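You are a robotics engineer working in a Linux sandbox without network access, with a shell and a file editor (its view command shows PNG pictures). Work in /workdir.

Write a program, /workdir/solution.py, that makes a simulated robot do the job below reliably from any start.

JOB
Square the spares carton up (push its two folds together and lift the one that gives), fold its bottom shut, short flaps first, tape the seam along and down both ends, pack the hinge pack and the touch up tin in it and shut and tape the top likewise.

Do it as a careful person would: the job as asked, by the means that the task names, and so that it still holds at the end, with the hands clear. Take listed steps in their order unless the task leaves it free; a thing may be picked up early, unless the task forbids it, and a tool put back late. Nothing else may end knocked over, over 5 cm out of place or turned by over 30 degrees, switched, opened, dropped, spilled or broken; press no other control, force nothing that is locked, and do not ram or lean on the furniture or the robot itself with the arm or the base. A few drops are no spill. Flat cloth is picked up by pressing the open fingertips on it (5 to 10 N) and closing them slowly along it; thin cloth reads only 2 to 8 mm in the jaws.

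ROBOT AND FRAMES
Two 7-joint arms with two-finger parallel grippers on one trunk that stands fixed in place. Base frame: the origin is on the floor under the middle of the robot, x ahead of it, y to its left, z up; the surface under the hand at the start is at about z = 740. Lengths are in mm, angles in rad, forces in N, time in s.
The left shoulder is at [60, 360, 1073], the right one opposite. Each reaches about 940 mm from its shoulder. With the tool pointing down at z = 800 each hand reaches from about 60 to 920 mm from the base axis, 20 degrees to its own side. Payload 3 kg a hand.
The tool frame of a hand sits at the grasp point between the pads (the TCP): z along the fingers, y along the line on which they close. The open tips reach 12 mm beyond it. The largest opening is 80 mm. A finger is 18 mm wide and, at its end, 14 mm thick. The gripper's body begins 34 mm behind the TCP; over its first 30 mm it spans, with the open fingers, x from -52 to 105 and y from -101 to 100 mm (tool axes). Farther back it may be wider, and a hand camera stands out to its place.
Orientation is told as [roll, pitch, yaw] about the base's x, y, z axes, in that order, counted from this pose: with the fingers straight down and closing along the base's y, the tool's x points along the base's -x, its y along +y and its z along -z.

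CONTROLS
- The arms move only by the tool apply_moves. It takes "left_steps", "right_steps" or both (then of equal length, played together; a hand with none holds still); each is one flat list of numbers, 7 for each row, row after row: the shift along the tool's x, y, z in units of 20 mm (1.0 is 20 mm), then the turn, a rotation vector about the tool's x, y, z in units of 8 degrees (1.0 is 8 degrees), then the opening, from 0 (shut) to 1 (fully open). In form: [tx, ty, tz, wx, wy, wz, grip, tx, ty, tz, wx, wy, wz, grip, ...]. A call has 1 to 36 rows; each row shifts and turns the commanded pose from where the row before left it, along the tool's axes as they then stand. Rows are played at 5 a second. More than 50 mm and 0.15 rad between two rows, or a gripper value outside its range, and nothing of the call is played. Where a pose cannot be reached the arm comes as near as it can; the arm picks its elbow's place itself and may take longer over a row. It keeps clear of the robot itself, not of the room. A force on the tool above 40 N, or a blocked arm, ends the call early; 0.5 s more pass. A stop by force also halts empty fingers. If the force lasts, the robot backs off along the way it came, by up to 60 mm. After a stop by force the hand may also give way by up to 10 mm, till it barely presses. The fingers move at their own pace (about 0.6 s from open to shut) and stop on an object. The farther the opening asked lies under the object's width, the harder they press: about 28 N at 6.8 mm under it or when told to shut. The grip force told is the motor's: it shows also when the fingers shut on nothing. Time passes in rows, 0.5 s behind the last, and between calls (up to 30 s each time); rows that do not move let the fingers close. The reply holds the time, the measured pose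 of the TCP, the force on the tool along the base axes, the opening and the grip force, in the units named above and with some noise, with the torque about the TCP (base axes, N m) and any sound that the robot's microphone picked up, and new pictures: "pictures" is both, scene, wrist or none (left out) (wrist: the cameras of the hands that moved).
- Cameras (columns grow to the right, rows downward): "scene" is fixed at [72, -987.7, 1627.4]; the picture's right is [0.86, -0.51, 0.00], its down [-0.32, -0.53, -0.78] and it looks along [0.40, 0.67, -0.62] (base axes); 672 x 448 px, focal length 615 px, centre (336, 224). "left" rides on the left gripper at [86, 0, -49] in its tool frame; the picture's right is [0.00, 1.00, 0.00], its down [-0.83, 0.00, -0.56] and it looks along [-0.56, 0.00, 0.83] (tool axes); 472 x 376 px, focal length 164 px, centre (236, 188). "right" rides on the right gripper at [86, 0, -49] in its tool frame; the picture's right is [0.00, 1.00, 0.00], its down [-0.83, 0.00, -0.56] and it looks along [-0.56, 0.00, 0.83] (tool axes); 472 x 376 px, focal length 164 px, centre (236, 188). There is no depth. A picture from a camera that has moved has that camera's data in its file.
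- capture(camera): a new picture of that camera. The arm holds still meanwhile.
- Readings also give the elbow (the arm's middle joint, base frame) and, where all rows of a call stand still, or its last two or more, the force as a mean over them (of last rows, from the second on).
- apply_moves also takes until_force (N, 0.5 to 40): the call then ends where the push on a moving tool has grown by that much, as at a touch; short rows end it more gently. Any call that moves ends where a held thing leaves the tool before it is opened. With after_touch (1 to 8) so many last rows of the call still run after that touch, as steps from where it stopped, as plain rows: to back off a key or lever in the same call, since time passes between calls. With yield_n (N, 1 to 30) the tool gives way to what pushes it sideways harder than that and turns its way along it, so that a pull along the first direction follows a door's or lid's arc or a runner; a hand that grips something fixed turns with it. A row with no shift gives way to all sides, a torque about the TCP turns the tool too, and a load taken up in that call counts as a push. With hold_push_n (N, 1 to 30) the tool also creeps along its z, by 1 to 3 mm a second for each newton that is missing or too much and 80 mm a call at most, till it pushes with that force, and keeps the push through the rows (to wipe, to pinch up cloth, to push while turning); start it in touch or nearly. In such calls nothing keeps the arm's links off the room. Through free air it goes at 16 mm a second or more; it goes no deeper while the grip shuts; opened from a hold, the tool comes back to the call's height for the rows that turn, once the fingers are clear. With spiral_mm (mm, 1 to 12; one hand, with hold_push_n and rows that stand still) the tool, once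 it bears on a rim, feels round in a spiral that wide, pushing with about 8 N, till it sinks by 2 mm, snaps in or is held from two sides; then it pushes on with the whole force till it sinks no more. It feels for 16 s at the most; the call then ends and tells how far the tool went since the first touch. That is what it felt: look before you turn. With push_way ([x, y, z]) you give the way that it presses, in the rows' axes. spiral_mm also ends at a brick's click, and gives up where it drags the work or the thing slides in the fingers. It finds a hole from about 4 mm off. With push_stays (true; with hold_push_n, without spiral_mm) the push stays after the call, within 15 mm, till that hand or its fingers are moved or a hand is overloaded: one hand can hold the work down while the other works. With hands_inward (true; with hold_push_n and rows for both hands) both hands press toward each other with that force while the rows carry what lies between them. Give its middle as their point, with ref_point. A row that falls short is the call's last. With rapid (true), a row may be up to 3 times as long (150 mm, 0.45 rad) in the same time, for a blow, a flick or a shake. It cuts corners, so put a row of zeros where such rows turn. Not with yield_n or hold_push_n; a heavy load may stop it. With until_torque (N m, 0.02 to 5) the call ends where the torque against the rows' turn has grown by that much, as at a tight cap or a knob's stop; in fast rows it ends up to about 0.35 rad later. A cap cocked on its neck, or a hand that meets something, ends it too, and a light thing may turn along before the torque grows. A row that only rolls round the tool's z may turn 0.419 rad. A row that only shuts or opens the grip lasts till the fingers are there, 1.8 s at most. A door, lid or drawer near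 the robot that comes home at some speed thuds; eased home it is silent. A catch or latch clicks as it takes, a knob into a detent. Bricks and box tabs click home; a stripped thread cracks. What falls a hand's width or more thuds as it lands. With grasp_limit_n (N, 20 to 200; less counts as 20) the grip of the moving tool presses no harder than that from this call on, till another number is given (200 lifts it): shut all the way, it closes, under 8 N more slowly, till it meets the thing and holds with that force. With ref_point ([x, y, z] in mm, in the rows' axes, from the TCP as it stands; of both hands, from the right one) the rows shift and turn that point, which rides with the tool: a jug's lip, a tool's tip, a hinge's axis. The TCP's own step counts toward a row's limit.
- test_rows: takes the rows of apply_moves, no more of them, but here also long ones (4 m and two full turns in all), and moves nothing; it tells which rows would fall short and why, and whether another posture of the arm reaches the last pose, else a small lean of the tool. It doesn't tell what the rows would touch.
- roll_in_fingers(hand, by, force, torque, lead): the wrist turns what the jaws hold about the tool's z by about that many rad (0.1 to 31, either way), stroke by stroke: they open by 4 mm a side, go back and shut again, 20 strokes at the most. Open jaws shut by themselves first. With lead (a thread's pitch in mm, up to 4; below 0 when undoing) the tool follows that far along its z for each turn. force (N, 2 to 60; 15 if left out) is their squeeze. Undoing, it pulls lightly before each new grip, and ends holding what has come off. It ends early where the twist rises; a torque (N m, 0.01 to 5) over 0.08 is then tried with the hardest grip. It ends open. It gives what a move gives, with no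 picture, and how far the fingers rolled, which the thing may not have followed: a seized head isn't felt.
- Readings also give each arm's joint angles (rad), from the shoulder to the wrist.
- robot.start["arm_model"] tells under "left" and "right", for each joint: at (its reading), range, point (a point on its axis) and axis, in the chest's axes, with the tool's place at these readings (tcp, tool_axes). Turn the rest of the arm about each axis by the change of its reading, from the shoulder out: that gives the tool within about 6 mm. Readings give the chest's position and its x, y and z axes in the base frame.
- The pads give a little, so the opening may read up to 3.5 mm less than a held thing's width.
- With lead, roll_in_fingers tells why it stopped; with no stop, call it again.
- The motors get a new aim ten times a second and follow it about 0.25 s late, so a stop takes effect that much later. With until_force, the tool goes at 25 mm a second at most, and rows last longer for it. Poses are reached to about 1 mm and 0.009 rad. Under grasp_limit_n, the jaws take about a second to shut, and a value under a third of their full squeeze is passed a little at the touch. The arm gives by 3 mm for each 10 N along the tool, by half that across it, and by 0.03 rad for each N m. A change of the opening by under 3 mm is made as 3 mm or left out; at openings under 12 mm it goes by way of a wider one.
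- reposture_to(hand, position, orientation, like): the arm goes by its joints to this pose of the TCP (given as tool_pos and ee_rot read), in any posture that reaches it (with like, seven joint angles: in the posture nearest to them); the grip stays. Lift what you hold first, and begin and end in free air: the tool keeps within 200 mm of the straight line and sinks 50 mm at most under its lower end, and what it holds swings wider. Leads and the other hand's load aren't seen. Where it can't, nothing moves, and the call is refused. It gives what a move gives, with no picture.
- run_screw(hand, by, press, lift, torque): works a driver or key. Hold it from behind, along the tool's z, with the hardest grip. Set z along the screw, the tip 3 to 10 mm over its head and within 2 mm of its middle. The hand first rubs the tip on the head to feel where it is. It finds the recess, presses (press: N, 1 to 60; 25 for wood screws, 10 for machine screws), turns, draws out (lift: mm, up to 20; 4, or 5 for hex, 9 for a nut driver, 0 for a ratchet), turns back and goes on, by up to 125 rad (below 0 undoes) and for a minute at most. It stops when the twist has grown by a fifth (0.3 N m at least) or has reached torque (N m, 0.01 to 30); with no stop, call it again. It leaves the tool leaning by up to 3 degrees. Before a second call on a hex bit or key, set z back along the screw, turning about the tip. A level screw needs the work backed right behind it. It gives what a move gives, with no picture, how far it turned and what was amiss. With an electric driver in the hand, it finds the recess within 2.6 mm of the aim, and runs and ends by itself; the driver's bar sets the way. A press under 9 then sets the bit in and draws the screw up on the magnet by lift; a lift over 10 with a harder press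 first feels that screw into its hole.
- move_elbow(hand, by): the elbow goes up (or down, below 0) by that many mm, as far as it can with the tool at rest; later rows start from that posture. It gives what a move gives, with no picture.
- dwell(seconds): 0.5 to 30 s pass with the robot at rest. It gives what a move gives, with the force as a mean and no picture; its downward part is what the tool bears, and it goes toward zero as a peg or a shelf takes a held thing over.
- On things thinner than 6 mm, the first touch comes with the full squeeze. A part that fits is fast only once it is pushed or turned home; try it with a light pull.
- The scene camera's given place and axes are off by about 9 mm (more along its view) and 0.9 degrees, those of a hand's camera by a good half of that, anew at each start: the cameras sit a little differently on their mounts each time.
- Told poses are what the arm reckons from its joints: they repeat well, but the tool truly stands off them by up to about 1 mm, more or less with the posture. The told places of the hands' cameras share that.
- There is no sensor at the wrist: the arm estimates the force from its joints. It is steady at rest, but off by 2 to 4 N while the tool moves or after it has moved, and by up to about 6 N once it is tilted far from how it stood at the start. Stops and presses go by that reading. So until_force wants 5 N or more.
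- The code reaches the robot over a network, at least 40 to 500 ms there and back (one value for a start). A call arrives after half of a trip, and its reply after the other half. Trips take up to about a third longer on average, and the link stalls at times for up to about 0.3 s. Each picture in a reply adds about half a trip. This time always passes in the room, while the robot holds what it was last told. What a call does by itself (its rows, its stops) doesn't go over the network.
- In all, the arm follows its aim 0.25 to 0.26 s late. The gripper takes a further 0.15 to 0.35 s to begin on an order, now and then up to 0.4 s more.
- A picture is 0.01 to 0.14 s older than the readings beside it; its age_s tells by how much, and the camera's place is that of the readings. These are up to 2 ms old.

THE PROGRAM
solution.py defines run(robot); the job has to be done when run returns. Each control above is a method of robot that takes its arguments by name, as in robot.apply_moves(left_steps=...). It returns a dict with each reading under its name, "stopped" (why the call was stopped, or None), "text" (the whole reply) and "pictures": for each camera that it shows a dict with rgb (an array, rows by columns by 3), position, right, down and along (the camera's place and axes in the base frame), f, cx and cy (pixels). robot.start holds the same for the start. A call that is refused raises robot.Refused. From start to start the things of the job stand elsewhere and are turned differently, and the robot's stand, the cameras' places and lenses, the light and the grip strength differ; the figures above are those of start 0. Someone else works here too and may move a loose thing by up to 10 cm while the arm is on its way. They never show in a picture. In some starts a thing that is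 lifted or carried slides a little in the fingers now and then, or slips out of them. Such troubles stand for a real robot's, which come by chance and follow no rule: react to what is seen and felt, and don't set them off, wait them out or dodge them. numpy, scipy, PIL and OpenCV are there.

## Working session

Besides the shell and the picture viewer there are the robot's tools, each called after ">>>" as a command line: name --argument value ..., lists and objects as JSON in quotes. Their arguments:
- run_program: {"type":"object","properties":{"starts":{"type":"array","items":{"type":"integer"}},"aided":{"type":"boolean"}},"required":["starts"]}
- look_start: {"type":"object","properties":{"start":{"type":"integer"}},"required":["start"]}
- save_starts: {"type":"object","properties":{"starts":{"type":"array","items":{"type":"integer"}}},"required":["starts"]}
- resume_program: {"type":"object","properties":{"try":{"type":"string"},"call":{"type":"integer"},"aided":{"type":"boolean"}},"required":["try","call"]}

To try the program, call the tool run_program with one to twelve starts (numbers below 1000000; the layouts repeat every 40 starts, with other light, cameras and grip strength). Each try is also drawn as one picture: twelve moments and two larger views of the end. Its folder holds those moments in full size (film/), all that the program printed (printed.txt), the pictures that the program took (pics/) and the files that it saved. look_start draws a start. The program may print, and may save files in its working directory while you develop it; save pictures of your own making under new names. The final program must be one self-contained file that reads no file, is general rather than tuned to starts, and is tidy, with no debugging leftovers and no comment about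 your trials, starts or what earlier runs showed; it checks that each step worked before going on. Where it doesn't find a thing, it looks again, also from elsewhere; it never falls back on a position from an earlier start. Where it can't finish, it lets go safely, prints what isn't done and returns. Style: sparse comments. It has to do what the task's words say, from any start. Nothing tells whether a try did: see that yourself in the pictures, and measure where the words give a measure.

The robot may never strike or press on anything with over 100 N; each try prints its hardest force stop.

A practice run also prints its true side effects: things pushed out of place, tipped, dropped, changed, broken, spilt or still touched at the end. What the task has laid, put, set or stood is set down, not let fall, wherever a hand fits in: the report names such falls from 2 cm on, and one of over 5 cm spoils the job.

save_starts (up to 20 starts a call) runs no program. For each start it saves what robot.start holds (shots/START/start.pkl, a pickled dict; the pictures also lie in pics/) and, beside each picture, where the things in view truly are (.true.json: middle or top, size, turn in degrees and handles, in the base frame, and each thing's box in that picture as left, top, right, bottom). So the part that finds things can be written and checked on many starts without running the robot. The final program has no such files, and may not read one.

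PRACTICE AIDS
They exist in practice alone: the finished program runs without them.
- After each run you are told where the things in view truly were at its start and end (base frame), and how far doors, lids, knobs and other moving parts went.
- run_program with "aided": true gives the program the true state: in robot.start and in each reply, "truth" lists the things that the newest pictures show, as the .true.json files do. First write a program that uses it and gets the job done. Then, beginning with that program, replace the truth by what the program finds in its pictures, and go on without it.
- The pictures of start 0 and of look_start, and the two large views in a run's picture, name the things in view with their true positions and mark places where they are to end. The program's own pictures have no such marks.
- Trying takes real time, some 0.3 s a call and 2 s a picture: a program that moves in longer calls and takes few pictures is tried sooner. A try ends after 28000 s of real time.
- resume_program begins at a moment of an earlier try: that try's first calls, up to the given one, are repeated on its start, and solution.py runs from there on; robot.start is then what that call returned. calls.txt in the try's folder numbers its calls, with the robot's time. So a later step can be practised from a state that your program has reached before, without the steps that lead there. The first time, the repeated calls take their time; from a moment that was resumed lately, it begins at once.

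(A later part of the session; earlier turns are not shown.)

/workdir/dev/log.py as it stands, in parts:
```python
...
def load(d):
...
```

```bash
cd /workdir; sed -n 1,330p src/f_job.py
```

```text
# ---------------------------------------------------------------- the job

LEADING_EDGE = (-9, 0, 12)
TRAILING_EDGE = (9, 0, 12)
GENTLE = 20
ROLLER = vec(235, -33.5, 29)

# Where the roller's axle stands as it presses the tape on, from the middle of the seam.
FAR_END = [(115, 0, up) for up in (-43, -27, -8)]
SEAM = [(ahead, 0, 14) for ahead in (89, 75, 58, 42, 25, 8, -8, -25, -42, -58, -75, -90)]
NEAR_END = [(-115, 0, up) for up in (-4, -24, -41)]


class Worker:
    """Looks for the things, and picks them up and puts them down."""

    SURVEY = ((560, 420, 1080, 0), (520, 180, 1050, 0), (600, 130, 1080, 90), (700, 200, 1020, 160), (650, 380, 1060, 90))
    SECOND_SURVEY = ((520, 480, 1120, 60), (480, 250, 1130, 20), (660, 150, 1110, 70))

    def __init__(self, robot):
        self.arms = Arms(robot)
        self.cameras = {hand: Camera() for hand in HANDS}
        self.carton, self.pack, self.tin, self.gun = Carton(), hinge_pack(), touch_up_tin(), tape_gun()
        self.site = self.gun_home = self.gun_grasp = self.gun_width = None

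    def views(self, **waypoints):
        pictures = self.arms.look_from(**waypoints)
        return [View(self.cameras[hand], picture, self.arms.solids(hand)) for hand, picture in pictures.items()]

    def look_round(self, poses):
        return [view for x, y, z, yaw in poses for view in self.views(left=(vec(x, y, z), pointing_down(-yaw), 1),
                                                                      right=(vec(x, -y, z), pointing_down(yaw), 1))]

    def survey(self):
        views = self.look_round(self.SURVEY)
        try:
            self.find_things(views)
        except Trouble:
            self.find_things(views + self.look_round(self.SECOND_SURVEY))

    def find_things(self, views):
        """Also learns how the cameras sit on their mounts, from the known sizes of the things."""
        mounts = []
        for camera in self.cameras.values():
            vars(camera).update(vars(Camera()))
            learn_tint(camera, [view for view in views if view.camera is camera])
            mounts += [(camera, name, spread) for name, spread in Camera.SPREAD.items()]
        carton = self.carton
        vars(carton).update(next(Plan(views).likely_places(carton)))
        if fit([carton], pose_figures(carton) + mounts, views)[0] < FOUND:
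            raise Trouble("the flat carton was not found")
        as_found = slots_show(carton, views)
        carton.yaw += 180
        if slots_show(carton, views) < as_found:
            carton.yaw -= 180
        fit([carton], pose_figures(carton) + mounts, views)
        things = [carton, self.pack, self.tin, self.gun]
        for thing in things[1:]:
            if locate(thing, views) < FOUND:
                raise Trouble(f"the {thing.name} was not found")
        fit(things, [figure for thing in things for figure in pose_figures(thing)] + mounts, views, (3, 2, 2))
        self.site = Site(views, carton, self.gun, (self.pack, self.tin))

    def free_hands(self):
        return HANDS[:1] if self.arms.holding("right") else HANDS

    def see_carton(self, guesses, **others):
        height = max(corners[:, 2].max() for _, corners in self.carton.solids()) - TABLE
        above = self.carton.at(z=240 + 0.45 * height)
        for aside, apart, yaw in ((vec(0, 0, 0), 125, 0), (vec(-70, 0, 30), 170, 30), (vec(20, 0, 60), 230, -20)):
            poses = {hand: (within_reach(hand, above + aside + side * apart * Y), pointing_down(side * (yaw - 90)), 1)
                     for hand, side in zip(self.free_hands(), (1, -1))}
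            if locate(self.carton, self.views(**poses), guesses, **others) >= FOUND:
                return
        raise Trouble("the carton was not found")

    def resting(self, hand):
        side = 1 if hand == "left" else -1
        return self.site.bench + vec(-35, 300 * side, 320), pointing_down(-90 * side), 1

    def search(self, hand, thing):
        """Looks from high up, then over the whole table, for a thing that may lie in any way."""
        side = 1 if hand == "left" else -1
        guesses = [{"rest": rest, "z": z} for rest in thing.rests for z in (0, 2 * Carton.CARD)]
        above = within_reach(hand, vec(thing.x, thing.y, TABLE + 270))
        views = [view for yaw in (0, -90) for view in self.views(**{hand: (above, pointing_down(side * yaw), 1)})]
        if locate(thing, views, guesses) < FOUND and locate(thing, self.look_round(self.SURVEY), guesses) < FOUND:
            raise Trouble(f"the {thing.name} was not found")

    def hover(self, hand, thing, grasp):
        """Follows the thing till it is seen to lie under the hand; grasp() gives the pose to take it in."""
        for _ in range(4):
            point, axes = grasp()
            if locate(thing, self.views(**{hand: (point + 130 * Z, axes, 1)})) < FOUND:
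                break
            if np.linalg.norm(grasp()[0] - point) < 12:
                return grasp()
        raise Trouble(f"the {thing.name} is not where it was")

    def grasp_yaw(self, thing):
        if thing is self.pack or thing.rest != "base":
            return wrap(thing.yaw - 20, 180) - 70
        return self.site.best_yaw(thing, self.pack)

    def grasp_of(self, thing):
        axes, (_, length, height) = pointing_down(self.grasp_yaw(thing)), thing.size()
        distance, outward = from_shoulder("left", thing.at())
        nearer = np.clip((distance - REACH - 50) / 2, 0, length / 2 - 25) * (outward @ axes[:, 0])
        point = thing.at(z=min(height, 52 if thing.rest == "base" else 44)) - nearer * axes[:, 0]
        return point, leaning_out("left", point, axes)

    def pick(self, thing):
        """Lifts the pack or the tin with the left hand; returns the hand's pose about the thing's foot, at yaw zero."""
        arms = self.arms
        point, axes = self.grasp_of(thing)
        overhead = within_reach("left", vec(*point[:2], arms.aim["left"][0][2]))
        arms.move(left=[(overhead, axes, 1)], right=[self.resting("right")])
        point, axes = self.hover("left", thing, lambda: self.grasp_of(thing))
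        arms.move(left=[(point + 40 * Z, axes, 1)], step=25)
        if not arms.move(left=[(point, axes, 1)], step=5, until_force=14):
            raise Trouble(f"something is in the way of the {thing.name}")
        arms.grip("left", 0, grasp_limit_n=GENTLE)
        if abs(arms.width("left") - thing.size()[0]) > 4:
            raise Trouble(f"the {thing.name} sits badly in the hand")
        arms.shift(left=15 * Z, step=4)
        return placed(0, -self.grasp_yaw(thing), (point - thing.at(), axes, 0))

    def set_aside(self, thing):
        arms = self.arms
        hold = self.pick(thing)
        place, yaw = self.site.waiting_place(thing, self.pack if thing is self.tin else self.tin, hold)
        arms.shift(left=55 * Z, step=15)
        arms.move(left=[placed(place + up * Z, yaw, hold) for up in (70, 15)], step=20)
        arms.shift(left=-15 * Z, step=2, until_force=6)
        arms.grip("left", 1)
        arms.shift(left=40 * Z, step=20)
        thing.x, thing.y, thing.z, thing.yaw = place[0], place[1], 0, yaw + 90
        self.hover("left", thing, lambda: self.grasp_of(thing))

    def gun_raised(self, gun, share, up=0.0, opening=0.0):
        """Turns the gun toward upright on its nose, which would droop in the fingers if lifted flat."""
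        turn = rot(Z, wrap(gun.yaw) * (1 - share) - 25 * share) @ rot(Y, 25 * share) @ rot(X, 60 * share)
        distance, outward = from_shoulder("right", gun.at())
        nearer = max(0, distance + 145 - REACH) * min(1, 2 * share)
        nose = gun.at(*ROLLER[:2], up + 12 * np.hypot(*turn[2, :2])) - nearer * outward
        return nose + turn @ (self.gun_grasp - ROLLER * (1, 1, 0)), turn @ DOWN, opening

    def hover_over_gun(self):
        self.hover("right", self.gun, lambda: (self.gun.at(90, 0, 45), pointing_down(wrap(self.gun.yaw))))

    def take_gun(self, gun):
        arms = self.arms
        arms.move(right=[self.resting("right")])
        self.hover_over_gun()
        self.gun_grasp = vec(60, 0, 28)
        arms.move(right=[self.gun_raised(gun, 0, 50, 0.6)], step=25)
        if not arms.move(right=[self.gun_raised(gun, 0, 0, 0.6)], step=5, until_force=14):
            raise Trouble("something is in the way of the tape gun")
        arms.grip("right", 0, grasp_limit_n=200)
        self.gun_grasp = rot(Z, -gun.yaw) @ (arms.pose("right")[0] - gun.at()) * (1, 0, 1)
        self.gun_width = arms.width("right")
        if abs(self.gun_width - 22) > 3:
            raise Trouble("the tape gun sits badly in the hand")
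        self.gun_home = self.gun_home or copy.copy(gun)
        arms.move(right=[self.gun_raised(gun, share) for share in np.linspace(0.07, 1, 14)])
        arms.shift(right=170 * Z, step=20)

    def put_gun_back(self, gun):
        arms, home = self.arms, self.gun_home
        arms.move(right=[self.gun_raised(home, 1, 170), self.gun_raised(home, 1, 25)], step=30)
        arms.move(right=[self.gun_raised(home, share, 1) for share in np.linspace(1, 0, 15) ** 1.5], step=10)
        arms.grip("right", 0.6)
        arms.shift(right=70 * Z, step=25)
        vars(gun).update(vars(home))
        self.hover_over_gun()
        if np.linalg.norm(gun.at(100) - home.at(100)) < 30 and abs(wrap(gun.yaw - home.yaw)) < 18:
            self.gun_home = None
        arms.move(right=[self.resting("right")])


class Job(Worker):
    def __init__(self, robot):
        super().__init__(robot)
        self.waiting = [self.pack, self.tin]
        self.stuck = {"bottom": set(), "top": set()}

    def slide_flat(self):
        """Presses on the flat carton and slides it toward where it can be squared."""
        carton = self.carton
        turn = wrap(-90 - carton.yaw)
        shift = (self.site.pivot if abs(turn) > 8 else self.site.squaring) - carton.at()
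        turn = np.clip(turn, -70, 70) if np.linalg.norm(shift) < 30 else 0

        def pressing(hand, share, height, out=95):
            yaw = (share - 0.5) * turn + 180 * (hand == "right")
            return placed(carton.at(z=height) + share * shift, yaw, (out * Y, inward(0), 0.6))

        able = [hand for hand in HANDS if np.allclose(within_reach(hand, pressing(hand, 0, 0)[0]), pressing(hand, 0, 0)[0])]
        hands, out = (HANDS, 95) if len(able) == 2 else (["left" if carton.y > 0 else "right"], 0)

        def go(stages, step):
            self.arms.move(**{hand: [pressing(hand, *stage, out) if hand in hands else self.resting(hand) for stage in stages]
                              for hand in HANDS}, step=step)

        go([(0, 100), (0, 40)], 40)
        go([(0, 20)], 5)
        go([(share, 20) for share in np.linspace(0.1, 1, 10)], 8)
        go([(1, 60)], 15)
        carton.x, carton.y, carton.yaw = carton.x + shift[0], carton.y + shift[1], carton.yaw + turn

    def square(self):
        """Pushes the folds together, lifts the right one and takes it past upright, as the card springs back."""
        arms, carton = self.arms, self.carton
        origin, yaw = carton.at(-100 - 70 * cos(carton.corner)), carton.yaw + 90

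        def folds(*stages):
            return {"left": [placed(origin, yaw, tip_at(left, inward(tilt), 0.3, LEADING_EDGE))
                             for left, tilt, _ in stages],
                    "right": [placed(origin, yaw, tip_at(right, rot(Z, 180) @ inward(8), 0.3, LEADING_EDGE))
                              for _, _, right in stages]}

        def flat(squeeze, left_up=0, right_up=0):
            return vec(0, -squeeze, 3 + left_up), 8, vec(0, squeeze - 340, 9 + right_up)

        def opened(corner, gap=0, up=0):
            tilt, squeeze = np.clip(corner - 50, 8, 32), np.interp(corner, (22, 35, 50), (6, 3, 2)) - gap
            return (vec(0, -squeeze, 3.5 + up + max(0, 18 * sin(tilt) - 2.5)), tilt,
                    vec(0, squeeze - 200 - 140 * cos(corner), 3.5 + up + 140 * sin(corner)))

        def lift_fold():
            arms.move(**folds(flat(-10, 90, 90), flat(-10, 15, 15)))
            for squeeze in (9.5, 12, 14.5):
                arms.move(**folds(flat(-10), flat(-5)), step=5)
                idle = arms.force("left") - arms.force("right")
                arms.move(**folds(flat(squeeze)), step=2)
                arms.move(**folds(flat(squeeze, 0, 12)), step=3)
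                if (arms.force("left") - arms.force("right") - idle)[1] > 14:
                    return arms.shift(right=vec(0, 2, 24), step=3)
                arms.move(**folds(flat(-10, 0, 15)), step=6)
            raise Trouble("the fold does not lift")

        if carton.corner < Carton.FLAT:
            lift_fold()
            point, axes = arms.pose("left")
            origin[1] = (point + axes @ LEADING_EDGE)[1]
        else:
            arms.move(**folds(opened(carton.corner, 25, 130), opened(carton.corner, 15)), step=25)
        corners = [corner for corner in (22, 26, *range(30, 111, 5), 105, 100, 95, 90) if corner > carton.corner - 3]
        arms.move(**folds(*map(opened, corners)), step=6)
        arms.shift(right=vec(0, -15, 15), step=3)
        arms.shift(left=vec(0, 30, 80), right=vec(0, -60, 20), step=10)
        arms.shift(left=vec(0, 0, 100), right=vec(0, 0, 50))
        carton.corner = 80
        carton.x, carton.y, _ = origin + rot(Z, yaw) @ vec(0, -112, 0)

    def tip_up(self, flap, depth):
        """Pinches the level upper flap at flap and stands the carton up over its far edge, on the bench."""
        arms, carton = self.arms, self.carton
        askew = wrap(carton.yaw, 90)
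        ahead = rot(Z, askew) @ X
        edge = carton.at() + ahead * max(((corners - carton.at()) @ ahead).max() for _, corners in carton.solids())
        level = rot(Y, -90) @ inward(0)
        offset = rot(Z, -askew) @ (flap - edge)

        def rolled(angle):
            pivot = edge + (self.site.bench - depth / 2 * X - edge) * angle / 90 + min(angle, 90 - angle, 6) * Z
            return placed(pivot, askew * (1 - angle / 90), (rot(Y, angle) @ offset, rot(Y, angle) @ level, 0))

        arms.move(left=[(flap + vec(-70, 20, 80), inward(0), 0.7)], right=[self.resting("right")])
        arms.move(left=[placed(flap, askew, (-55 * X, level, 0.7))])
        arms.shift(left=55 * ahead, step=14)
        arms.grip("left", 0, grasp_limit_n=GENTLE)
        arms.move(left=[rolled(angle) for angle in range(5, 91, 5)])
        arms.grip("left", 0.5)
        arms.shift(left=60 * Z)
        carton.x, carton.y, _ = self.site.bench
        carton.yaw -= askew

    def stand_on_top_flaps(self):
        carton = self.carton
        self.tip_up(carton.at(70 * cos(carton.corner), -102, 5.25 + 140 * sin(carton.corner)), 145)
        carton.rest = "top"

    def rim(self):
        """The middle of the upper short creases, and the turn that takes the base's y along the seam."""
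        return self.carton.middle() + Carton.SHORT_HINGE * Z, wrap(self.carton.yaw + 90, 180)

    def fold_short_flaps(self, end):
        def finger(out, up, tilt=77):
            return tip_at(vec(0, out, up), inward(tilt), 0.6, TRAILING_EDGE)

        def folding(angle, radius):
            return finger(101.75 - radius * sin(angle) + 2 * cos(angle), radius * cos(angle) + 2 * sin(angle))

        arms, rim = self.arms, self.rim()
        arms.opposed(*rim, [finger(150, 120, 20), finger(125, 45)])
        arms.opposed(*rim, [folding(*stage) for stage in ((-8, 42), (10, 42), (30, 42), (50, 40), (70, 38), (90, 36))], step=6)
        arms.opposed(*rim, [finger(66, 20), finger(72, 50), finger(125, 60)], step=10)
        arms.opposed(*rim, [finger(150, 120, 20)])
        vars(self.carton).update({"corner": 89, end + "_short": 45})

    def fold_long_flaps(self, end):
        """One finger of each hand holds a short flap down while the other draws a long flap in over it."""
        def inner(out, up, roll=0, opening=1.0, tilt=77, aside=0):
            return tip_at(vec(aside, out, up), inward(tilt) @ rot(Z, roll), opening, (9, -40 * opening - 14, 12))

        arms, rim = self.arms, self.rim()
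        arms.opposed(*rim, [inner(150, 120, tilt=20), inner(125, 55, aside=8)])
        arms.opposed(*rim, [inner(77, 45, aside=8), inner(77, 30), inner(70, 14), inner(67, -2), inner(67, -2, 20)], step=6)
        closing = np.linspace(1, 0.2, 21)
        arms.opposed(*rim, [inner(67, -2, np.interp(o, (0.6, 0.75, 0.9, 1), (45, 42, 35, 20)), o) for o in closing], step=1.5)
        arms.opposed(*rim, [inner(67, -2, 45, o) for o in np.linspace(0.25, 0.8, 9)], step=1.5)
        arms.opposed(*rim, [inner(67, 20, 45, 0.8), inner(125, 25, 45, 0.8)], step=7)
        arms.opposed(*rim, [inner(150, 120, tilt=20, aside=-50)])
        vars(self.carton).update({"corner": 90, end + "_short": 88, end + "_long": 33, "long_skew": 0})

    def crease_long_flaps(self, end):
        def outer(out, aside, up, roll, tilt=77):
            return tip_at(vec(aside, out, up), inward(tilt) @ rot(Z, roll), 1, (9, 40, 12))

        arms, rim = self.arms, self.rim()
        arms.opposed(*rim, [outer(150, 48, 120, 0, 20), outer(125, 48, 75, -25)])
        arms.opposed(*rim, [outer(72, 48, 75, -25)], step=15)
        arms.opposed(*rim, [outer(72, 46, 40, -25), outer(72, 42, 22, -20), outer(72, 40, 4, 0)], step=5)
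        arms.opposed(*rim, [outer(72, 40, 80, 0)], step=8)
        arms.opposed(*rim, [outer(150, 40, 120, 0, 20)])
        vars(self.carton).update({end + "_long": 42, "long_skew": 0})
        self.carton.creased += (end,)

    def turn_seam_ahead(self):
```

```bash
cd /workdir; sed -n 330,650p src/f_job.py
```

```text
    def turn_seam_ahead(self):
        """Holds the carton between the hands and sets it on the bench with the seam pointing at the robot."""
        arms, carton = self.arms, self.carton
        start, askew = self.rim()[0] - 30 * Z, wrap(carton.yaw, 90)
        finish = vec(*self.site.bench[:2], start[2])
        across = abs(wrap(carton.yaw, 180)) > 45
        wall, quarter = (100, 90 if finish[1] < 0 else -90) if across else (70, 0)

        def ends(*stages):
            return {hand: [placed(start + (finish - start) * min(1, 4 * share), askew + (quarter - askew) * share + half_turn,
                                  tip_at(vec(0, wall + gap, up), inward(15), 0.9, LEADING_EDGE)) for share, gap, up in stages]
                    for hand, half_turn in zip(HANDS, (0, 180))}

        arms.move(**ends((0, 35, 110), (0, 20, 0)))
        arms.move(**ends((0, -1, 0), (0, -1, 8)), step=4)
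        arms.move(**ends(*[(share, -1, 8) for share in np.linspace(0, 1, 31)]), step=15)
        arms.move(**ends((1, -1, 0), (1, 11, 0)), step=4)
        arms.move(**ends((1, 11, 30)), step=10)
        arms.move(**ends((1, 11, 110), (0.7, 18, 130), (0.35, 30, 150)))
        carton.x, carton.y, carton.yaw = finish[0], finish[1], 0

    def tape(self, end):
        arms, carton = self.arms, self.carton
        try:
            self.draw_tape(self.stuck[end])
        except Trouble as trouble:
            if not arms.holding("right"):
                raise
            print(f"The tape was not run to its end: {trouble}.")
        finally:
            if len(self.stuck[end]) >= len(FAR_END + SEAM + NEAR_END) - 1 and NEAR_END[-1] in self.stuck[end]:
                vars(carton).update({end + "_short": 90, end + "_long": 90, "long_skew": 0})
                carton.taped += (end,)
        arms.shift(right=115 * Z, step=15)
        arms.shift(left=70 * Z, step=10)
        arms.shift(right=vec(460 - arms.aim["right"][0][0], -300, 0))
        self.put_gun_back(self.gun)

    def draw_tape(self, stuck):
        """Runs the tape up the far end, along the seam and down the near end, while the left hand holds the flaps."""
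        arms = self.arms
        top, yaw = self.rim()[0] + 5.75 * Z, wrap(self.carton.yaw, 180)
        missed = []

        def roller(point, pitch, outward=0 * Z, press=0.0):
            """A load on the roller pries the fingers apart and turns the gun in them; the wrist makes up for that."""
            gun = rot(Y, pitch) @ rot(X, 90)
            arm = gun @ (ROLLER - self.gun_grasp)
            pried = np.interp(arms.width("right") - self.gun_width, (0.1, 0.3, 4), (0, 1.8, 12))
            pried *= np.sign(np.cross(arm, outward)[1])
            return placed(top, yaw, (point - outward * press - arm, rot(Y, -pried) @ gun @ DOWN, 0))

        def lay(spots, pitch, outward, press, more):
            """Rolls to and fro, pressing harder, wherever no tape is heard to come off the roll."""
            for spot in spots:
                for attempt in range(5):
                    points = [spot + by * np.cross(outward, Y) for by in ((-6, 6, 0) if attempt else (0,))]
                    arms.move(right=[roller(point, pitch, outward, press + more * attempt) for point in points], step=5)
                    if "rip" in arms.heard or spot in stuck:
                        stuck.add(spot)
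                        break
                else:
                    missed.append(spot)
                if len(missed) > 1:
                    arms.move(right=[roller(spot + 8 * outward, pitch)], step=5, turn=3)
                    raise Trouble("it does not take")
                arms.heard.clear()

        def feel_length():
            """Sets the roller down on the top, to learn how far the gun has crept out of the fingers."""
            for up in (22, 18, 14, 10):
                arms.move(right=[roller((89, 0, up), 86)] * 2, step=4)
                if (arms.pose("right")[0] - arms.aim["right"][0])[2] > 3.5:
                    break
            self.gun_grasp += X * (roller((89, 0, 12.5), 86)[0] - arms.pose("right")[0])[2]

        def on_flaps(up, opening=1.0):
            return placed(top, yaw, tip_at(vec(-75, 0, up), rot(Z, 90) @ inward(30), opening, TRAILING_EDGE))

        def on_side(up, ahead=-20, aside=55):
            return placed(top, yaw, tip_at(vec(ahead, aside, up), inward(35), 1, TRAILING_EDGE))

        arms.move(left=[on_flaps(80)])
        arms.move(left=[on_flaps(-3)], step=6)
        arms.move(left=[on_flaps(-7, 0.6)], step=2)
        arms.heard.clear()
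        arms.move(right=[roller((120, -200, 90), 60), roller((135, 0, 40), 100), roller((128, 0, -43), 100)])
        lay(FAR_END, 100, X, 9, 2)
        arms.move(right=[roller(FAR_END[-1], 100)], step=5, turn=3)
        arms.move(right=[roller((121, 0, 8), 100), roller((118, 0, 28), 92), roller((89, 0, 28), 86)], step=10)
        feel_length()
        lay(SEAM[:5], 86, Z, 4, 1.5)
        arms.shift(right=6 * Z, step=3)
        arms.move(left=[on_flaps(60, 0.6)], step=10)
        arms.move(left=[on_side(90, -130, 160), on_side(40)])
        arms.move(left=[on_side(-7)], step=6)
        arms.shift(right=-6 * Z, step=3)
        lay(SEAM[5:], 84, Z, 4, 1.5)
        arms.move(right=[roller((-95, 0, 19), 80), roller((-120, 0, 17), 50), roller((-121, 0, -4), 20)], step=12)
        lay(NEAR_END, 20, -X, 3, 1.5)
        for pitch in (30, *range(48, 65, 3)):
            arms.move(right=[roller((-115, 0, -53), pitch, -X, 2)], step=6)
            if "snap" in arms.heard:
                break
        arms.move(right=[roller((-145, 0, -55), 47)], step=15)

    def lay_on_end(self):
        """Holds the carton between the hands by its long walls and rolls it away from the robot."""
        arms, carton = self.arms, self.carton
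        askew = wrap(carton.yaw, 180)
        start = carton.middle() + rot(Z, askew) @ vec(-40, 0, 27)
        finish = self.site.bench + vec(35, 0, 144)

        def sides(*stages):
            return {hand: [placed(start + (finish - start) * roll / 90 + up * Z, askew * (1 - roll / 90),
                                  tip_at(side * out * Y, rot(Y, roll) @ rot(Z, 90 - 90 * side) @ inward(90), 0.8, (0, 0, 12)))
                           for roll, out, up in stages] for hand, side in zip(HANDS, (1, -1))}

        arms.opposed(start, askew, [(vec(0, 135, 80), inward(30), 0.8)])
        arms.move(**sides((0, 100, 0), (0, 80, 0)))
        arms.move(**sides((0, 68, 0)), step=3)
        arms.move(**sides(*[(roll, 68, 10 + 144 * (sin(roll) + cos(roll) - 1)) for roll in range(0, 91, 5)]), step=12)
        arms.move(**sides((90, 68, 0), (90, 80, 0)), step=3)
        arms.move(**sides((90, 130, 20)))
        arms.opposed(finish, 0, [(vec(0, 180, 120), inward(30), 0.8)])
        carton.rest, carton.yaw = "end", 0
        carton.x, carton.y, _ = finish - 27 * X

    def stand_on_bottom(self):
        self.tip_up(self.carton.at(-98, 0, 205.25), 207)
        self.carton.rest = "bottom"

    def long_flap_push(self, angle, radius, tilt, edge, side):
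        point = vec(0, 71.75, 4) + rot(X, angle) @ vec(0, 2 * side, radius)
        return tip_at(point, inward(tilt), 0.8, edge)

    def spread_long_flaps(self):
        origin, yaw = self.rim()[0], wrap(self.carton.yaw, 180)
        self.arms.opposed(origin, yaw, [tip_at(vec(0, out, up), inward(20), 0.8, TRAILING_EDGE)
                                        for out, up in ((100, 115), (58, 104), (58, 49))], step=20)
        self.arms.opposed(origin, yaw, [self.long_flap_push(-angle, 50, 20, TRAILING_EDGE, -1) for angle in range(10, 71, 10)], step=5)
        self.arms.opposed(origin, yaw, [tip_at(vec(0, 100, 95), inward(10), 0.8, TRAILING_EDGE)], step=8)
        self.carton.top_long = -33

    def put_in(self, thing):
        """Lowers it into the free half of the carton, as deep as the hand fits between the flaps."""
        arms, carton = self.arms, self.carton
        below = self.pick(thing)[0][2]
        far_half = thing is self.tin and self.pack.x < carton.x
        askew = wrap(carton.yaw, 180)
        place = carton.at() + rot(Z, askew) @ X * (42 if far_half else -42)
        yaw = askew if far_half else askew - 179.5
        arms.shift(left=170 * Z, step=25)
        arms.move(left=[(place + up * Z, pointing_down(yaw), 0) for up in (185 + below, 125)], step=25)
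        arms.shift(left=-45 * Z, step=6)
        arms.shift(left=-8 * Z, step=2)
        arms.grip("left", 0.85)
        arms.shift(left=130 * Z, step=15)
        thing.x, thing.y, thing.z, thing.yaw = place[0], place[1], 2 * Carton.CARD, yaw + 90
        if locate(thing, self.views(left=arms.aim["left"])) < FOUND:
            raise Trouble(f"the {thing.name} is not seen in the carton")

    def raise_long_flaps(self):
        origin, yaw = self.rim()[0], wrap(self.carton.yaw, 180)

        def finger(out, up, tilt):
            return tip_at(vec(0, out, up), inward(tilt), 0.8, LEADING_EDGE)

        self.arms.opposed(origin, yaw, [finger(135, 105, 5), finger(135, 54, 5)], step=20)
        self.arms.opposed(origin, yaw, [finger(90, 54, 10), finger(70, 52, 15), finger(66, 52, 20)], step=6)
        self.arms.opposed(origin, yaw, [finger(95, 54, 20), finger(110, 100, 10)], step=10)
        self.carton.top_long = -6

    def drag(self, end, place, yaw):
        """Pinches the near (-1) or far (1) short flap and slides the open carton to this place and yaw."""
        arms, carton = self.arms, self.carton
        start, askew = self.rim()[0], wrap(carton.yaw, 180)
        shift, turn = (place - start) * (1, 1, 0), yaw - askew

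        def flap(share, up, opening):
            return placed(start + shift * share, askew + turn * share, (vec(101.75 * end, 0, up), inward(0), opening))

        arms.move(left=[flap(0, 130, 0.6)], right=[self.resting("right")])
        arms.move(left=[flap(0, 54, 0.6)], step=20)
        arms.grip("left", 0, grasp_limit_n=GENTLE)
        arms.move(left=[flap(share, 57, 0) for share in np.linspace(0, 1, 31)], step=15)
        arms.move(left=[flap(1, 54, 0)])
        arms.grip("left", 0.5)
        arms.shift(left=70 * Z)
        carton.x, carton.y, carton.yaw = place[0], place[1], carton.yaw + turn

    def turn_seam_across(self):
        self.drag(1, self.site.bench, 90)

    def slide_carton(self, y):
        self.drag(-1, vec(self.site.bench[0], y, TABLE), 0)

    # -------- the order of work

    def look(self, before):
        """Fits the carton as the last step should have left it, else as it was before or one roll further."""
        carton = self.carton
        figures = {"corner": 10} if carton.corner > 5 and not carton.taped else {}
        upper = {"top": "bottom", "bottom": "top"}.get(carton.rest)
        if upper and upper not in carton.taped:
            figures.update({upper + "_short": 10, upper + "_long": 20, "long_skew": 10})
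        rolled = [{"rest": rest} for last, rest in itertools.pairwise(carton.rests) if last == before["rest"]]
        self.see_carton([before, *rolled], **figures)

    def squaring_step(self):
        carton = self.carton
        if carton.corner >= Carton.SQUARED:
            return self.stand_on_top_flaps,
        if carton.corner >= Carton.FLAT:
            return self.square,
        for thing in self.waiting[::-1]:
            if self.site.in_the_way(thing) or Site.far_off(thing):
                return self.set_aside, thing
        ready = abs(wrap(carton.yaw + 90)) < 4 and np.linalg.norm(carton.at() - self.site.squaring) < 14
        return (self.square if ready else self.slide_flat),

    def packing_step(self):
        carton, thing = self.carton, self.waiting[0]
        ahead, aside, _ = thing.at() - carton.at()
        clear = np.clip(thing.y - 240 * np.sign(aside), self.site.bench[1] - 150, self.site.bench[1] + 120)
        if abs(ahead) < 215 and abs(aside) < 220 and abs(clear - carton.y) > 20:
            return self.slide_carton, round(clear, -1)
        if Site.far_off(thing):
            return self.set_aside, thing
        return (self.spread_long_flaps,) if carton.top_long > -20 else (self.put_in, thing)

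    def closing_step(self, end):
        carton = self.carton
        short, long = getattr(carton, end + "_short"), getattr(carton, end + "_long")
        across = abs(wrap(carton.yaw, 180)) > 45
        if long < 20 and not across:
            if np.linalg.norm(carton.at() - self.site.bench) > 40:
                return self.slide_carton, self.site.bench[1]
            return (self.raise_long_flaps if long < -16 else self.turn_seam_across),
        if long < 20:
            return (self.fold_short_flaps if short < 25 else self.fold_long_flaps), end
        if across and end not in carton.creased:
            return self.crease_long_flaps, end
        if abs(wrap(carton.yaw, 180)) > 5 or (np.abs(carton.at() - self.site.bench) > (12, 30, 1)).any():
            return self.turn_seam_ahead,
        return self.tape, end

    def carton_step(self):
        carton = self.carton
        if carton.rest == "side":
            return self.squaring_step()
        if "bottom" not in carton.taped:
            return self.closing_step("bottom")
        if carton.rest != "bottom":
            return (self.lay_on_end if carton.rest == "top" else self.stand_on_bottom),
        if self.waiting:
            return self.packing_step()
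        return () if "top" in carton.taped else self.closing_step("top")

    def next_step(self):
        """The step that the state last seen calls for, and what it acts on."""
        step, armed = self.carton_step(), self.arms.holding("right")
        if self.tape in step:
            return step if armed else (self.take_gun, self.gun)
        if self.gun_home:
            return (self.put_gun_back if armed else self.take_gun), self.gun
        return step

    def recover(self, trouble, thing=None):
        arms, hand = self.arms, "right" if thing is self.gun else "left"
        last_held = arms.pose(hand)[0] if arms.aim[hand][2] == 0 and not arms.holding(hand) else None
        if isinstance(trouble, Blocked):
            with contextlib.suppress(Trouble):
                arms.retrace()
        arms.back_off(self.free_hands())
        if thing and hand in self.free_hands():
            if last_held is not None:
                thing.x, thing.y, _ = last_held
            self.search(hand, thing)

    def do(self):
        self.survey()
        tries = collections.Counter()
        while planned := self.next_step():
            step, *what = planned
            name = step.__name__.replace("_", " ")
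            tries[planned, self.carton.taped] += 1
            if tries[planned, self.carton.taped] > (8 if step == self.slide_flat else 4):
                raise Trouble(f"the step '{name}' does not work")
            before = dict(vars(self.carton))
            self.arms.trail.clear()
            try:
                step(*what)
            except Trouble as trouble:
                print(f"Could not {name}: {trouble}.")
                things = [self.gun] if step == self.tape else [thing for thing in what if isinstance(thing, Thing)]
                self.recover(trouble, *things)
            self.look(before)
            self.waiting = [thing for thing in self.waiting if not self.carton.holds(thing)]

    def left_to_do(self):
        carton = self.carton
        return (["square the carton"] * (carton.corner < Carton.SQUARED)
                + ["shut and tape the bottom"] * ("bottom" not in carton.taped)
                + [f"pack the {thing.name}" for thing in self.waiting]
                + ["shut and tape the top"] * ("top" not in carton.taped)
                + ["put the tape gun back"] * bool(self.gun_home))


def run(robot):
    job = Job(robot)
    try:
        job.do()
        print("The carton is packed, and shut and taped at both ends.")
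    except (Trouble, robot.Refused) as trouble:
        with contextlib.suppress(Trouble, robot.Refused):
            if job.gun_home and job.arms.holding("right"):
                job.put_gun_back(job.gun)
        with contextlib.suppress(Trouble, robot.Refused):
            job.arms.back_off(HANDS)
        print(f"Stopped, as {trouble}. Still to do: {', '.join(job.left_to_do()) or 'nothing'}.")
```

```bash
cd /workdir; cat dev/mock.py; echo ------; cat dev/t.py; echo ------; cat dev/trace.py; echo -----; cat dev/sum.py; cat dev/build.sh; cat dev/p.sh; ls runs | tail -30; ls shots | wc -l
```

```text
# smoke test: python3 dev/mock.py [run dirs glob] ; kinematic mock with injected stops
exec(open('/workdir/dev/t.py').read())
import random,io
real_locate=locate
class Mock:
    class Refused(Exception): pass
    def __init__(s,L,p):
        s.L=[r for n,r,kw in L]; s.start=s.L[0]; s.n=0; s.p=p; s.job=None; s.worst=(0,'')
        s.P={h:[vec(*s.start[h+'_tool_pos']),Rotation.from_euler('xyz',s.start[h+'_ee_rot']).as_matrix()@DOWN,1] for h in HANDS}; s.w={h:80 for h in HANDS}; s.f={h:0 for h in HANDS}
    def apply_moves(s,pictures='none',**kw):
        s.n+=1; f=sys._getframe(); names={}
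        while f: names[f.f_code.co_name]=f; f=f.f_back
        hs=[h for h in HANDS if h+'_steps' in kw]; assert hs and len({len(kw[h+'_steps']) for h in hs})==1
        N=len(kw[hs[0]+'_steps'])//7; assert 1<=N<=36; stop=None
        if s.n>5 and random.random()<s.p:
            N=random.randint(1,N); stop=f'stopped in row {N} ({hs[0]} hand): '+random.choice(['the held thing left the tool','the force on the tool passed its limit'])
        for h in hs:
            for r in np.reshape(kw[h+'_steps'],(-1,7))[:N]:
                assert np.linalg.norm(r[:3])*20<=50 and np.radians(np.linalg.norm(r[3:6])*8)<=.15 and 0<=r[6]<=1,r
                p,R,o=s.P[h]; s.P[h]=[p+R@r[:3]*20,R@Rotation.from_rotvec(r[3:6]*8,degrees=True).as_matrix(),r[6]]
                p,R,_=s.P[h]; w=p-210*R[:,2]-SHOULDERS[h]; a=w@R[:,2]; d=np.hypot(a,np.sqrt(max(0,w@w-a*a))-88)
                s.worst=max(s.worst,(round(d),[n for n in names if hasattr(Job,n) or n=="run"][0]))
                if r[6]>0: s.w[h],s.f[h]=80*r[6],0
                elif o>0: s.w[h],s.f[h]=(22 if h=='right' else names['pick'].f_locals['thing'].size()[0] if 'pick' in names else 3.4),20
        if stop and 'left the' in stop: s.f[hs[0]]=0
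        if s.n<=5: return s.L[s.n]
        r=dict(stopped=stop,text='heard: rip, snap\n'+(stop or ''),pictures={h:s.L[1]['pictures'][h] for h in hs} if pictures!='none' else {})
        for h in HANDS:
            r.update({h+'_tool_pos':s.P[h][0],h+'_ee_rot':Rotation.from_matrix(s.P[h][1]@DOWN).as_euler('xyz'),h+'_gripper_width':s.w[h],h+'_grasp_force':s.f[h],h+'_wrist_force':[0,10*s.n*(h=='left'),0]})
        return r
import warnings; warnings.simplefilter('ignore')
def go(L,p):
    global locate
    m=Mock(L,p)
    locate=lambda t,v,g=(),**o: real_locate(t,v,g,**o) if m.n<=5 else (.9 if random.random()>3*p else .1)
    o=io.StringIO()
    with contextlib.redirect_stdout(o): run(m)
    return m.n,m.worst,o.getvalue().strip().split('\n')[-1][:70]
D=[d for a in sys.argv[1:] or ['049_start15'] for d in sorted(glob.glob('/workdir/runs/'+a+'*'))]
for d in D: L=load(d)[:6]; print(d[-11:],*go(L,0))
for k in range(8): random.seed(k); print(*go(L,.02)[::2])
------
import sys,glob,time; sys.path.insert(0,'/workdir/dev')
from data import dirs,load,truth,poses,save
import data
for f in sorted(glob.glob('/workdir/src/*.py')): exec(compile(open(f).read(),f,'exec'))
np.set_printoptions(precision=2,suppress=True,linewidth=200)
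def own_hand0(r,h):
    p=vec(*r[h+'_tool_pos']); R=Rotation.from_euler('xyz',r[h+'_ee_rot']).as_matrix()@DOWN; w=r[h+'_gripper_width']/2
    P=[np.r_[block((-13,13),(s*(w-6),s*(w+19)),(16,)),block((-15,15),(s*(w+8),s*(w+55)),(-34,))] for s in(1,-1)]+[block((-30,26),(-101,101),(-31,-80))]
    return [q@R.T+p for q in P]
def mkviews(L,cams=None,sel=None):
    cams=cams or {h:Camera() for h in HANDS}
    V=[]
    for h,r in data.views(L):
        v=View(cams[h],r['pictures'][h],own_hand0(r,h)); v.h=h; v.r=r; V.append(v)
    for h in HANDS:
        if cams[h].tint is None: learn_tint(cams[h],[v for v in V if v.h==h])
    return cams,V
def draw(v,things,sc=2,crop=None,col=None):
    im=v.rgb.astype(np.uint8) if col is None else np.repeat((v.colours[col]*255).astype(np.uint8)[...,None],3,2)
    im=(im*(.6+.4*v.clear[...,None])).astype(np.uint8)
    im=cv2.resize(im,None,fx=sc,fy=sc,interpolation=cv2.INTER_CUBIC); allp=[]
    for t in things:
        S=t.solids(); P=v.project(np.concatenate([c for _,c in S])); i,j,s,n,c=v.outline(S); allp.append(P)
        for p in P[i]*(1-s)+P[j]*s: cv2.circle(im,tuple(np.round(((p+.5)*sc-.5)*16).astype(int).tolist()),12,(255,0,255),-1,cv2.LINE_AA,4)
    if crop:
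        P=np.concatenate(allp); c=((P.min(0)+P.max(0))/2*sc); im=cv2.getRectSubPix(im,crop,(float(round(c[0]))+.5,float(round(c[1]))+.5))
    return im[::-1,::-1].copy()
import pickle
def sees(d):
    o=[]
    with open(d+'/see.pkl','rb') as f:
        while True:
            try: o.append(pickle.load(f))
            except EOFError: return o
def seeviews(L,s):
    r=L[s['n']][1]; V=[]
    for h,cv in zip([h for h in HANDS if h in r['pictures']],s['cams']):
        c=Camera(); vars(c).update(cv); V.append(View(c,r['pictures'][h],own_hand0(r,h)))
    return V
------

# ---- development only: tracing
import sys as _sys, pickle as _pk
np.set_printoptions(precision=1,suppress=True,linewidth=250)
_S=dict(n=0,T={},arms=None)
def _f(v): return '['+' '.join(f'{x:.0f}' for x in v)+']'
def _who():
    f=_sys._getframe(2); o=[]
    while f:
        if f.f_code.co_name not in("look_from","views","<listcomp>","move",'_move','shift','grip','opposed','_locate','f','apply_moves','<lambda>'): return f'{f.f_code.co_name}:{f.f_lineno}'
        f=f.f_back
def _T(r): return {t['name'].replace('spares carton ','').replace('spares carton','front wall'):t for t in r.get('truth',[])}
class _Tr:
    def __init__(s,r): s._r=r; s.start=r.start; s.Refused=r.Refused
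    def __getattr__(s,name):
        def f(**kw):
            assert _S['n']<700,'too many calls'
            r=getattr(s._r,name)(**kw); _S['n']+=1; T=_S['T']=_T(r)
            o=f"#{_S['n']} {_who()} t{r.get('clock',0):.0f}"
            for h in HANDS:
                if h+'_tool_pos' in r and (h+'_steps' in kw or name!='apply_moves' or np.linalg.norm(r[h+'_wrist_force'])>7):
                    o+=f" {h[0].upper()}{_f(r[h+'_tool_pos'])} F{_f(r[h+'_wrist_force'])}"+(f" w{r[h+'_gripper_width']}" if r[h+'_grasp_force']>3 else '')
            o+=' '+' '.join(''.join(w[0] for w in k.split())+f"={t['now']:.0f}" for k,t in sorted(T.items()) if 'now' in t and abs(t['now'])>=1 and k.split()[-1] in('flap','wall') and k not in('back wall','right wall'))
            for h,nm in(('right','blue tape gun'),('left','hinge pack'),('left','touch up tin')):
                g=T.get(nm)
                if g and r.get(h+'_grasp_force',0)>3 and r[h+'_gripper_width']>15:
                    p=vec(*r[h+'_tool_pos']); G=Rotation.from_euler('xyz',r[h+'_ee_rot']).as_matrix(); c=vec(*g['centre']); q=vec(*g.get('handles',[c])[0])
                    if np.linalg.norm(q-p)<90:
                        o+=' in'+_f(G.T@(p-q)); c=G.T@(c-q)
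                        o+=' p%.0f d%.0f'%(np.degrees(np.arctan2(c[1],c[0]))-10.6,-np.degrees(np.arctan2(c[2],c[0]))) if h=='right' else f" t{g.get('tilt')}"
            odd=[l for l in r['text'].split('\n') if not l.startswith(('clock','left_','right_','chest','stops so far','left joints allow','right joints allow'))]
            print(o,' | '.join(odd).replace('the force on the tool changed by as much as was asked; the commanded pose now lies on the row\'s line, as far along as the tool got','touch')[:200])
            return r
        return f
def _true(thing):
    T=_S['T']
    if thing.name=='spares carton':
        for a,b in(('front wall','back wall'),('left wall','right wall')):
            if a in T and b in T:
                p,q=vec(*T[a]['centre']),vec(*T[b]['centre']); y=T.get('front wall',{}).get('yaw',np.nan)
                return np.r_[(p+q)[:2]/2,y]
        return
    t=T.get({'tape gun':'blue tape gun'}.get(thing.name,thing.name))
    if t: return np.r_[(t['handles'][0] if 'handles' in t else t['centre'])[:2],t['yaw']]
_locate0=locate
def _locate(thing,views,guesses=(),**others):
    before=dict(vars(thing)); q=_locate0(thing,views,guesses,**others); t=_true(thing); p=vec(thing.x,thing.y,thing.yaw)
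    print(f"   SEE {thing.name} q{q:.2f} {p}",{k:round(getattr(thing,k)) for k in others},'' if t is None else f'err {wrap(p-t,vec(9999,9999,min(90,thing.period)))}')
    with open('see.pkl','ab') as f: _pk.dump(dict(n=_S['n'],before=before,after=dict(vars(thing)),q=q,guesses=guesses,others=others,cams=[dict(vars(v.camera)) for v in views],who=_who()),f)
    return q
locate=_locate
_run0=run
def run(robot): _run0(_Tr(robot))
-----
import sys,glob,re,numpy as np,collections
for d in sorted(glob.glob(f'/workdir/runs/{sys.argv[1]}*')):
    try: T=open(d+'/out.txt').read().split('\n')
    except Exception: print(d,'no out'); continue
    Q=collections.defaultdict(list); E=collections.defaultdict(list); notes=[]; last=''; F=(0,''); lays=0
    for l in T:
        if l.startswith('#'):
            last=' '.join(l.split()[:3]); lays+=' lay:' in l
            for m in re.findall(r'F\[(.*?)\]',l):
                F=max(F,(round(np.linalg.norm([float(x) for x in m.split()])),' '.join(l.split()[:2])))
            if 'thud' in l or 'out of reach' in l or ('left the tool' in l and 'fold_long' not in l): notes.append(last+' '+re.sub(r'.*?(heard|stopped|out of reach)',r'\1',l)[:60])
        elif 'SEE' in l:
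            m=re.match(r'\s*SEE .*?(\w+) q([\d.]+)',l); Q[m[1]].append(float(m[2]))
            e=re.search(r'err \[(.*)\]',l)
            if e and float(m[2])>=.5: E[m[1]].append(max(abs(float(x)) for x in e[1].split()[:2]))
        elif l and not l.startswith((' ','Traceback')): notes.append(last.split(' ')[0]+' '+l[:110])
    print(d.split('/')[-1],last,f'lay{lays} F{F}',' '.join(f'{k} q{min(v):.2f} e{max(E[k] or [0]):.1f}' for k,v in Q.items()))
    for n in notes:
        if 'is packed' not in n: print('     ',n)
# usage: build.sh [final | run# to replay from]
cd /workdir
cat src/*.py > solution.py
[ "$1" = final ] && exit
src=$( [ -n "$1" ] && ls -d /workdir/runs/$1* )
cat dev/trace.py >> solution.py; echo "_SRC='$src/log.pkl'" >> solution.py; cat dev/rec.py >> solution.py; echo $src
python3 -c "import ast;ast.parse(open('solution.py').read())"
# usage: p.sh run_dir_prefix [from regex] [lines]
f=$(ls -d /workdir/runs/$1*|head -1)/out.txt
sed -n "/${2:-^#1 }/,\$p" $f | grep -vE '^(  File|    [^ ]|    +[~^]|Traceback)' | sed -E 's/ [a-z]{3}=-?[12]\b//g; s/ lw=(89|90|91|2)\b//; s/spares carton //; s/ .bf=90//g; s/ t[0-9]+ / /; s/-0\b/0/g; s/ \(the readings are from.*//; s/, approached as far as the arm can//' | cut -c1-230 | head -${3:-400}
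040_start40
040_start58
041_start40
041_start61
042_start40
043_start40
044_start40
045_start40
046_start58
046_start61
046_start76
047_start58
047_start61
047_start76
048_start35
048_start36
048_start40
048_start76
049_start15
049_start17
049_start30
049_start40
050_start15
050_start17
050_start30
050_start40
051_start15
051_start17
051_start30
051_start40
40
```

```bash
cd /workdir; python3 - <<'E'
import json,glob,os
for s in sorted(map(int,os.listdir('shots'))):
    T={}
    for f in glob.glob(f'shots/{s}/pics/*.true.json'):
        d=json.load(open(f))
        L=d if isinstance(d,list) else d.get('things',d)
        for t in L: T[t['name']]=t
    if s==0: print({k:list(v) for k,v in T.items()})
    out=[]
    for k,t in sorted(T.items()):
        p=t.get('middle') or t.get('top')
        out.append(f"{k[:6]}({p[0]:.0f},{p[1]:.0f})")
    print(s,' '.join(out))
E
```

```text
{'hinge pack': ['name', 'centre', 'size', 'yaw', 'tilt', 'foot_top_z', 'box'], 'spares carton inside': ['name', 'top', 'size', 'yaw'], 'touch up tin': ['name', 'centre', 'size', 'yaw', 'tilt', 'foot_top_z', 'box'], 'spares carton back bottom flap': ['name', 'centre', 'handles', 'moves', 'axis', 'pivot', 'now', 'shut_open', 'box'], 'spares carton right bottom flap': ['name', 'centre', 'handles', 'moves', 'axis', 'pivot', 'now', 'shut_open'], 'spares carton back wall': ['name', 'centre', 'moves', 'axis', 'pivot', 'now', 'shut_open', 'box'], 'spares carton right wall': ['name', 'centre', 'moves', 'axis', 'pivot', 'now', 'shut_open'], 'spares carton front bottom flap': ['name', 'centre', 'handles', 'moves', 'axis', 'pivot', 'now', 'shut_open', 'box'], 'circuit breaker': ['name', 'centre', 'size', 'yaw', 'tilt', 'foot_top_z', 'box'], 'spares carton left bottom flap': ['name', 'centre', 'handles', 'moves',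 'axis', 'pivot', 'now', 'shut_open', 'box'], 'spares carton back top flap': ['name', 'centre', 'handles', 'moves', 'axis', 'pivot', 'now', 'shut_open', 'box'], 'spares carton left wall': ['name', 'centre', 'moves', 'axis', 'pivot', 'now', 'shut_open', 'box'], 'thumb screw': ['name', 'centre', 'size', 'yaw', 'tilt', 'foot_top_z', 'box'], 'blue tape gun': ['name', 'centre', 'size', 'yaw', 'tilt', 'foot_top_z', 'handles', 'box']}Traceback (most recent call last):
  File "<stdin>", line 12, in <module>
TypeError: 'NoneType' object is not subscriptable
```

```bash
cd /workdir; cat > dev/lay.py <<'E'
import json,glob,os,numpy as np
def layout(s):
    T={}
    for f in glob.glob(f'/workdir/shots/{s}/pics/*.true.json'):
        d=json.load(open(f))
        L=d if isinstance(d,list) else d.get('things',d)
        for t in L: T[t['name']]=t
    return T
if __name__=='__main__':
  for s in range(40):
    T=layout(s); out=[]
    for k,t in sorted(T.items()):
        if k.startswith('spares carton') and k!='spares carton inside': continue
        p=t.get('centre') or t.get('top')
        out.append(f"{k.split()[-1][:4]}({p[0]:.0f},{p[1]:.0f}"+(f",{t['yaw']:.0f})" if 'carton' in k else ')'))
    print(s,' '.join(out))
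E
python3 dev/lay.py
```

```text
0 gun(699,-536) brea(765,340) pack(542,132) insi(663,-199,-100) scre(535,410) tin(648,19)
1 brea(685,475) pack(796,145) insi(609,-22,-89) tin(677,226)
2 gun(720,-330) brea(685,525) pack(657,223) insi(604,-7,-95) scre(585,560) tin(865,252)
3 gun(739,-382) brea(635,525) pack(571,284) insi(674,-40,-125) scre(535,560) tin(755,282)
4 brea(815,440) swit(685,540) pack(835,118) insi(646,-15,-109) scre(585,510) tin(831,266)
5 brea(765,340) swit(635,440) pack(585,74) insi(623,-140,-123) scre(535,410) tin(775,103)
6 gun(711,-331) brea(815,540) pack(704,212) insi(631,48,-95) scre(585,610) tin(844,286)
7 gun(708,-473) brea(765,390) swit(635,440) pack(697,140) insi(605,-153,-39) scre(535,410) tin(524,161)
8 gun(655,-437) brea(765,440) pack(612,112) insi(554,-65,-76) tin(763,53)
9 gun(748,-417) brea(685,425) pack(678,72) insi(673,-100,-80) scre(585,460) tin(588,174)
10 brea(865,390) pack(672,24) insi(714,-134,-112) scre(635,460) tin(806,73)
11 gun(672,-491) brea(635,375) pack(677,12) insi(563,-170,-43) scre(535,410) tin(699,124)
12 gun(685,-446) brea(765,440) swit(635,540) pack(552,205) insi(660,5,-74) scre(535,510) tin(678,185)
13 brea(635,475) pack(657,220) insi(681,-58,-122) scre(535,510) tin(724,112)
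14 brea(765,340) pack(579,133) insi(587,-189,-58) scre(535,410) tin(727,44)
15 gun(709,-546) brea(815,340) swit(685,440) pack(864,-17) insi(658,-160,-90) scre(585,410) tin(692,83)
16 gun(757,-392) brea(815,490) swit(685,540) pack(729,234) insi(770,24,175) scre(585,510) tin(827,143)
17 brea(865,390) swit(735,490) pack(838,65) insi(712,-149,-117) scre(635,460) tin(819,204)
18 gun(678,-415) brea(765,490) pack(551,69) insi(620,-198,27) tin(707,123)
19 brea(765,440) swit(635,490) pack(641,195) insi(525,-112,-63) scre(535,460) tin(797,85)
20 brea(765,440) swit(635,440) pack(584,80) insi(620,-129,-123) scre(535,410) tin(716,128)
21 gun(641,-294) brea(765,540) swit(635,590) pack(548,226) insi(706,148,-100) scre(535,560) tin(560,57)
22 gun(695,-430) brea(685,475) pack(588,150) insi(562,-34,-71) scre(585,510) tin(741,137)
23 brea(735,475) pack(770,216) insi(648,18,-73) tin(815,341)
24 gun(659,-496) brea(635,425) pack(588,167) insi(664,-85,-108) scre(535,460) tin(776,142)
25 brea(765,390) swit(635,440) pack(599,107) insi(642,-101,-95) tin(712,72)
26 brea(635,475) pack(536,194) insi(565,-87,-100) tin(807,166)
27 gun(694,-421) brea(685,525) pack(709,173) insi(540,16,-82) scre(585,560) tin(813,167)
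28 gun(659,-346) brea(635,575) pack(551,187) insi(608,40,-90) tin(751,304)
29 gun(709,-446) brea(685,475) pack(658,96) insi(658,-60,-90) scre(585,510) tin(598,198)
30 brea(635,375) pack(742,22) insi(539,-134,-72) scre(535,410) tin(856,69)
31 gun(659,-546) brea(765,390) pack(573,92) insi(754,-124,-178) tin(753,6)
32 brea(765,540) swit(635,640) pack(629,275) insi(581,49,-17) scre(535,610) tin(544,361)
33 gun(674,-425) brea(765,490) swit(635,490) pack(662,218) insi(694,-56,-89) scre(535,460) tin(796,127)
34 brea(765,340) pack(658,125) insi(566,-98,-102) scre(535,410) tin(734,-4)
35 gun(701,-527) brea(685,425) swit(685,490) pack(698,113) insi(586,-119,-63) scre(585,460) tin(818,56)
36 gun(659,-346) brea(635,575) swit(635,640) pack(604,305) insi(608,40,-90) scre(535,610) tin(780,295)
37 gun(676,-363) brea(765,540) swit(635,590) pack(638,174) insi(683,-5,-80) scre(535,560) tin(835,207)
38 gun(647,-467) brea(765,390) pack(592,109) insi(674,-104,-69) scre(535,460) tin(807,110)
39 brea(635,425) pack(735,199) insi(663,-140,-101) tin(783,62)
```

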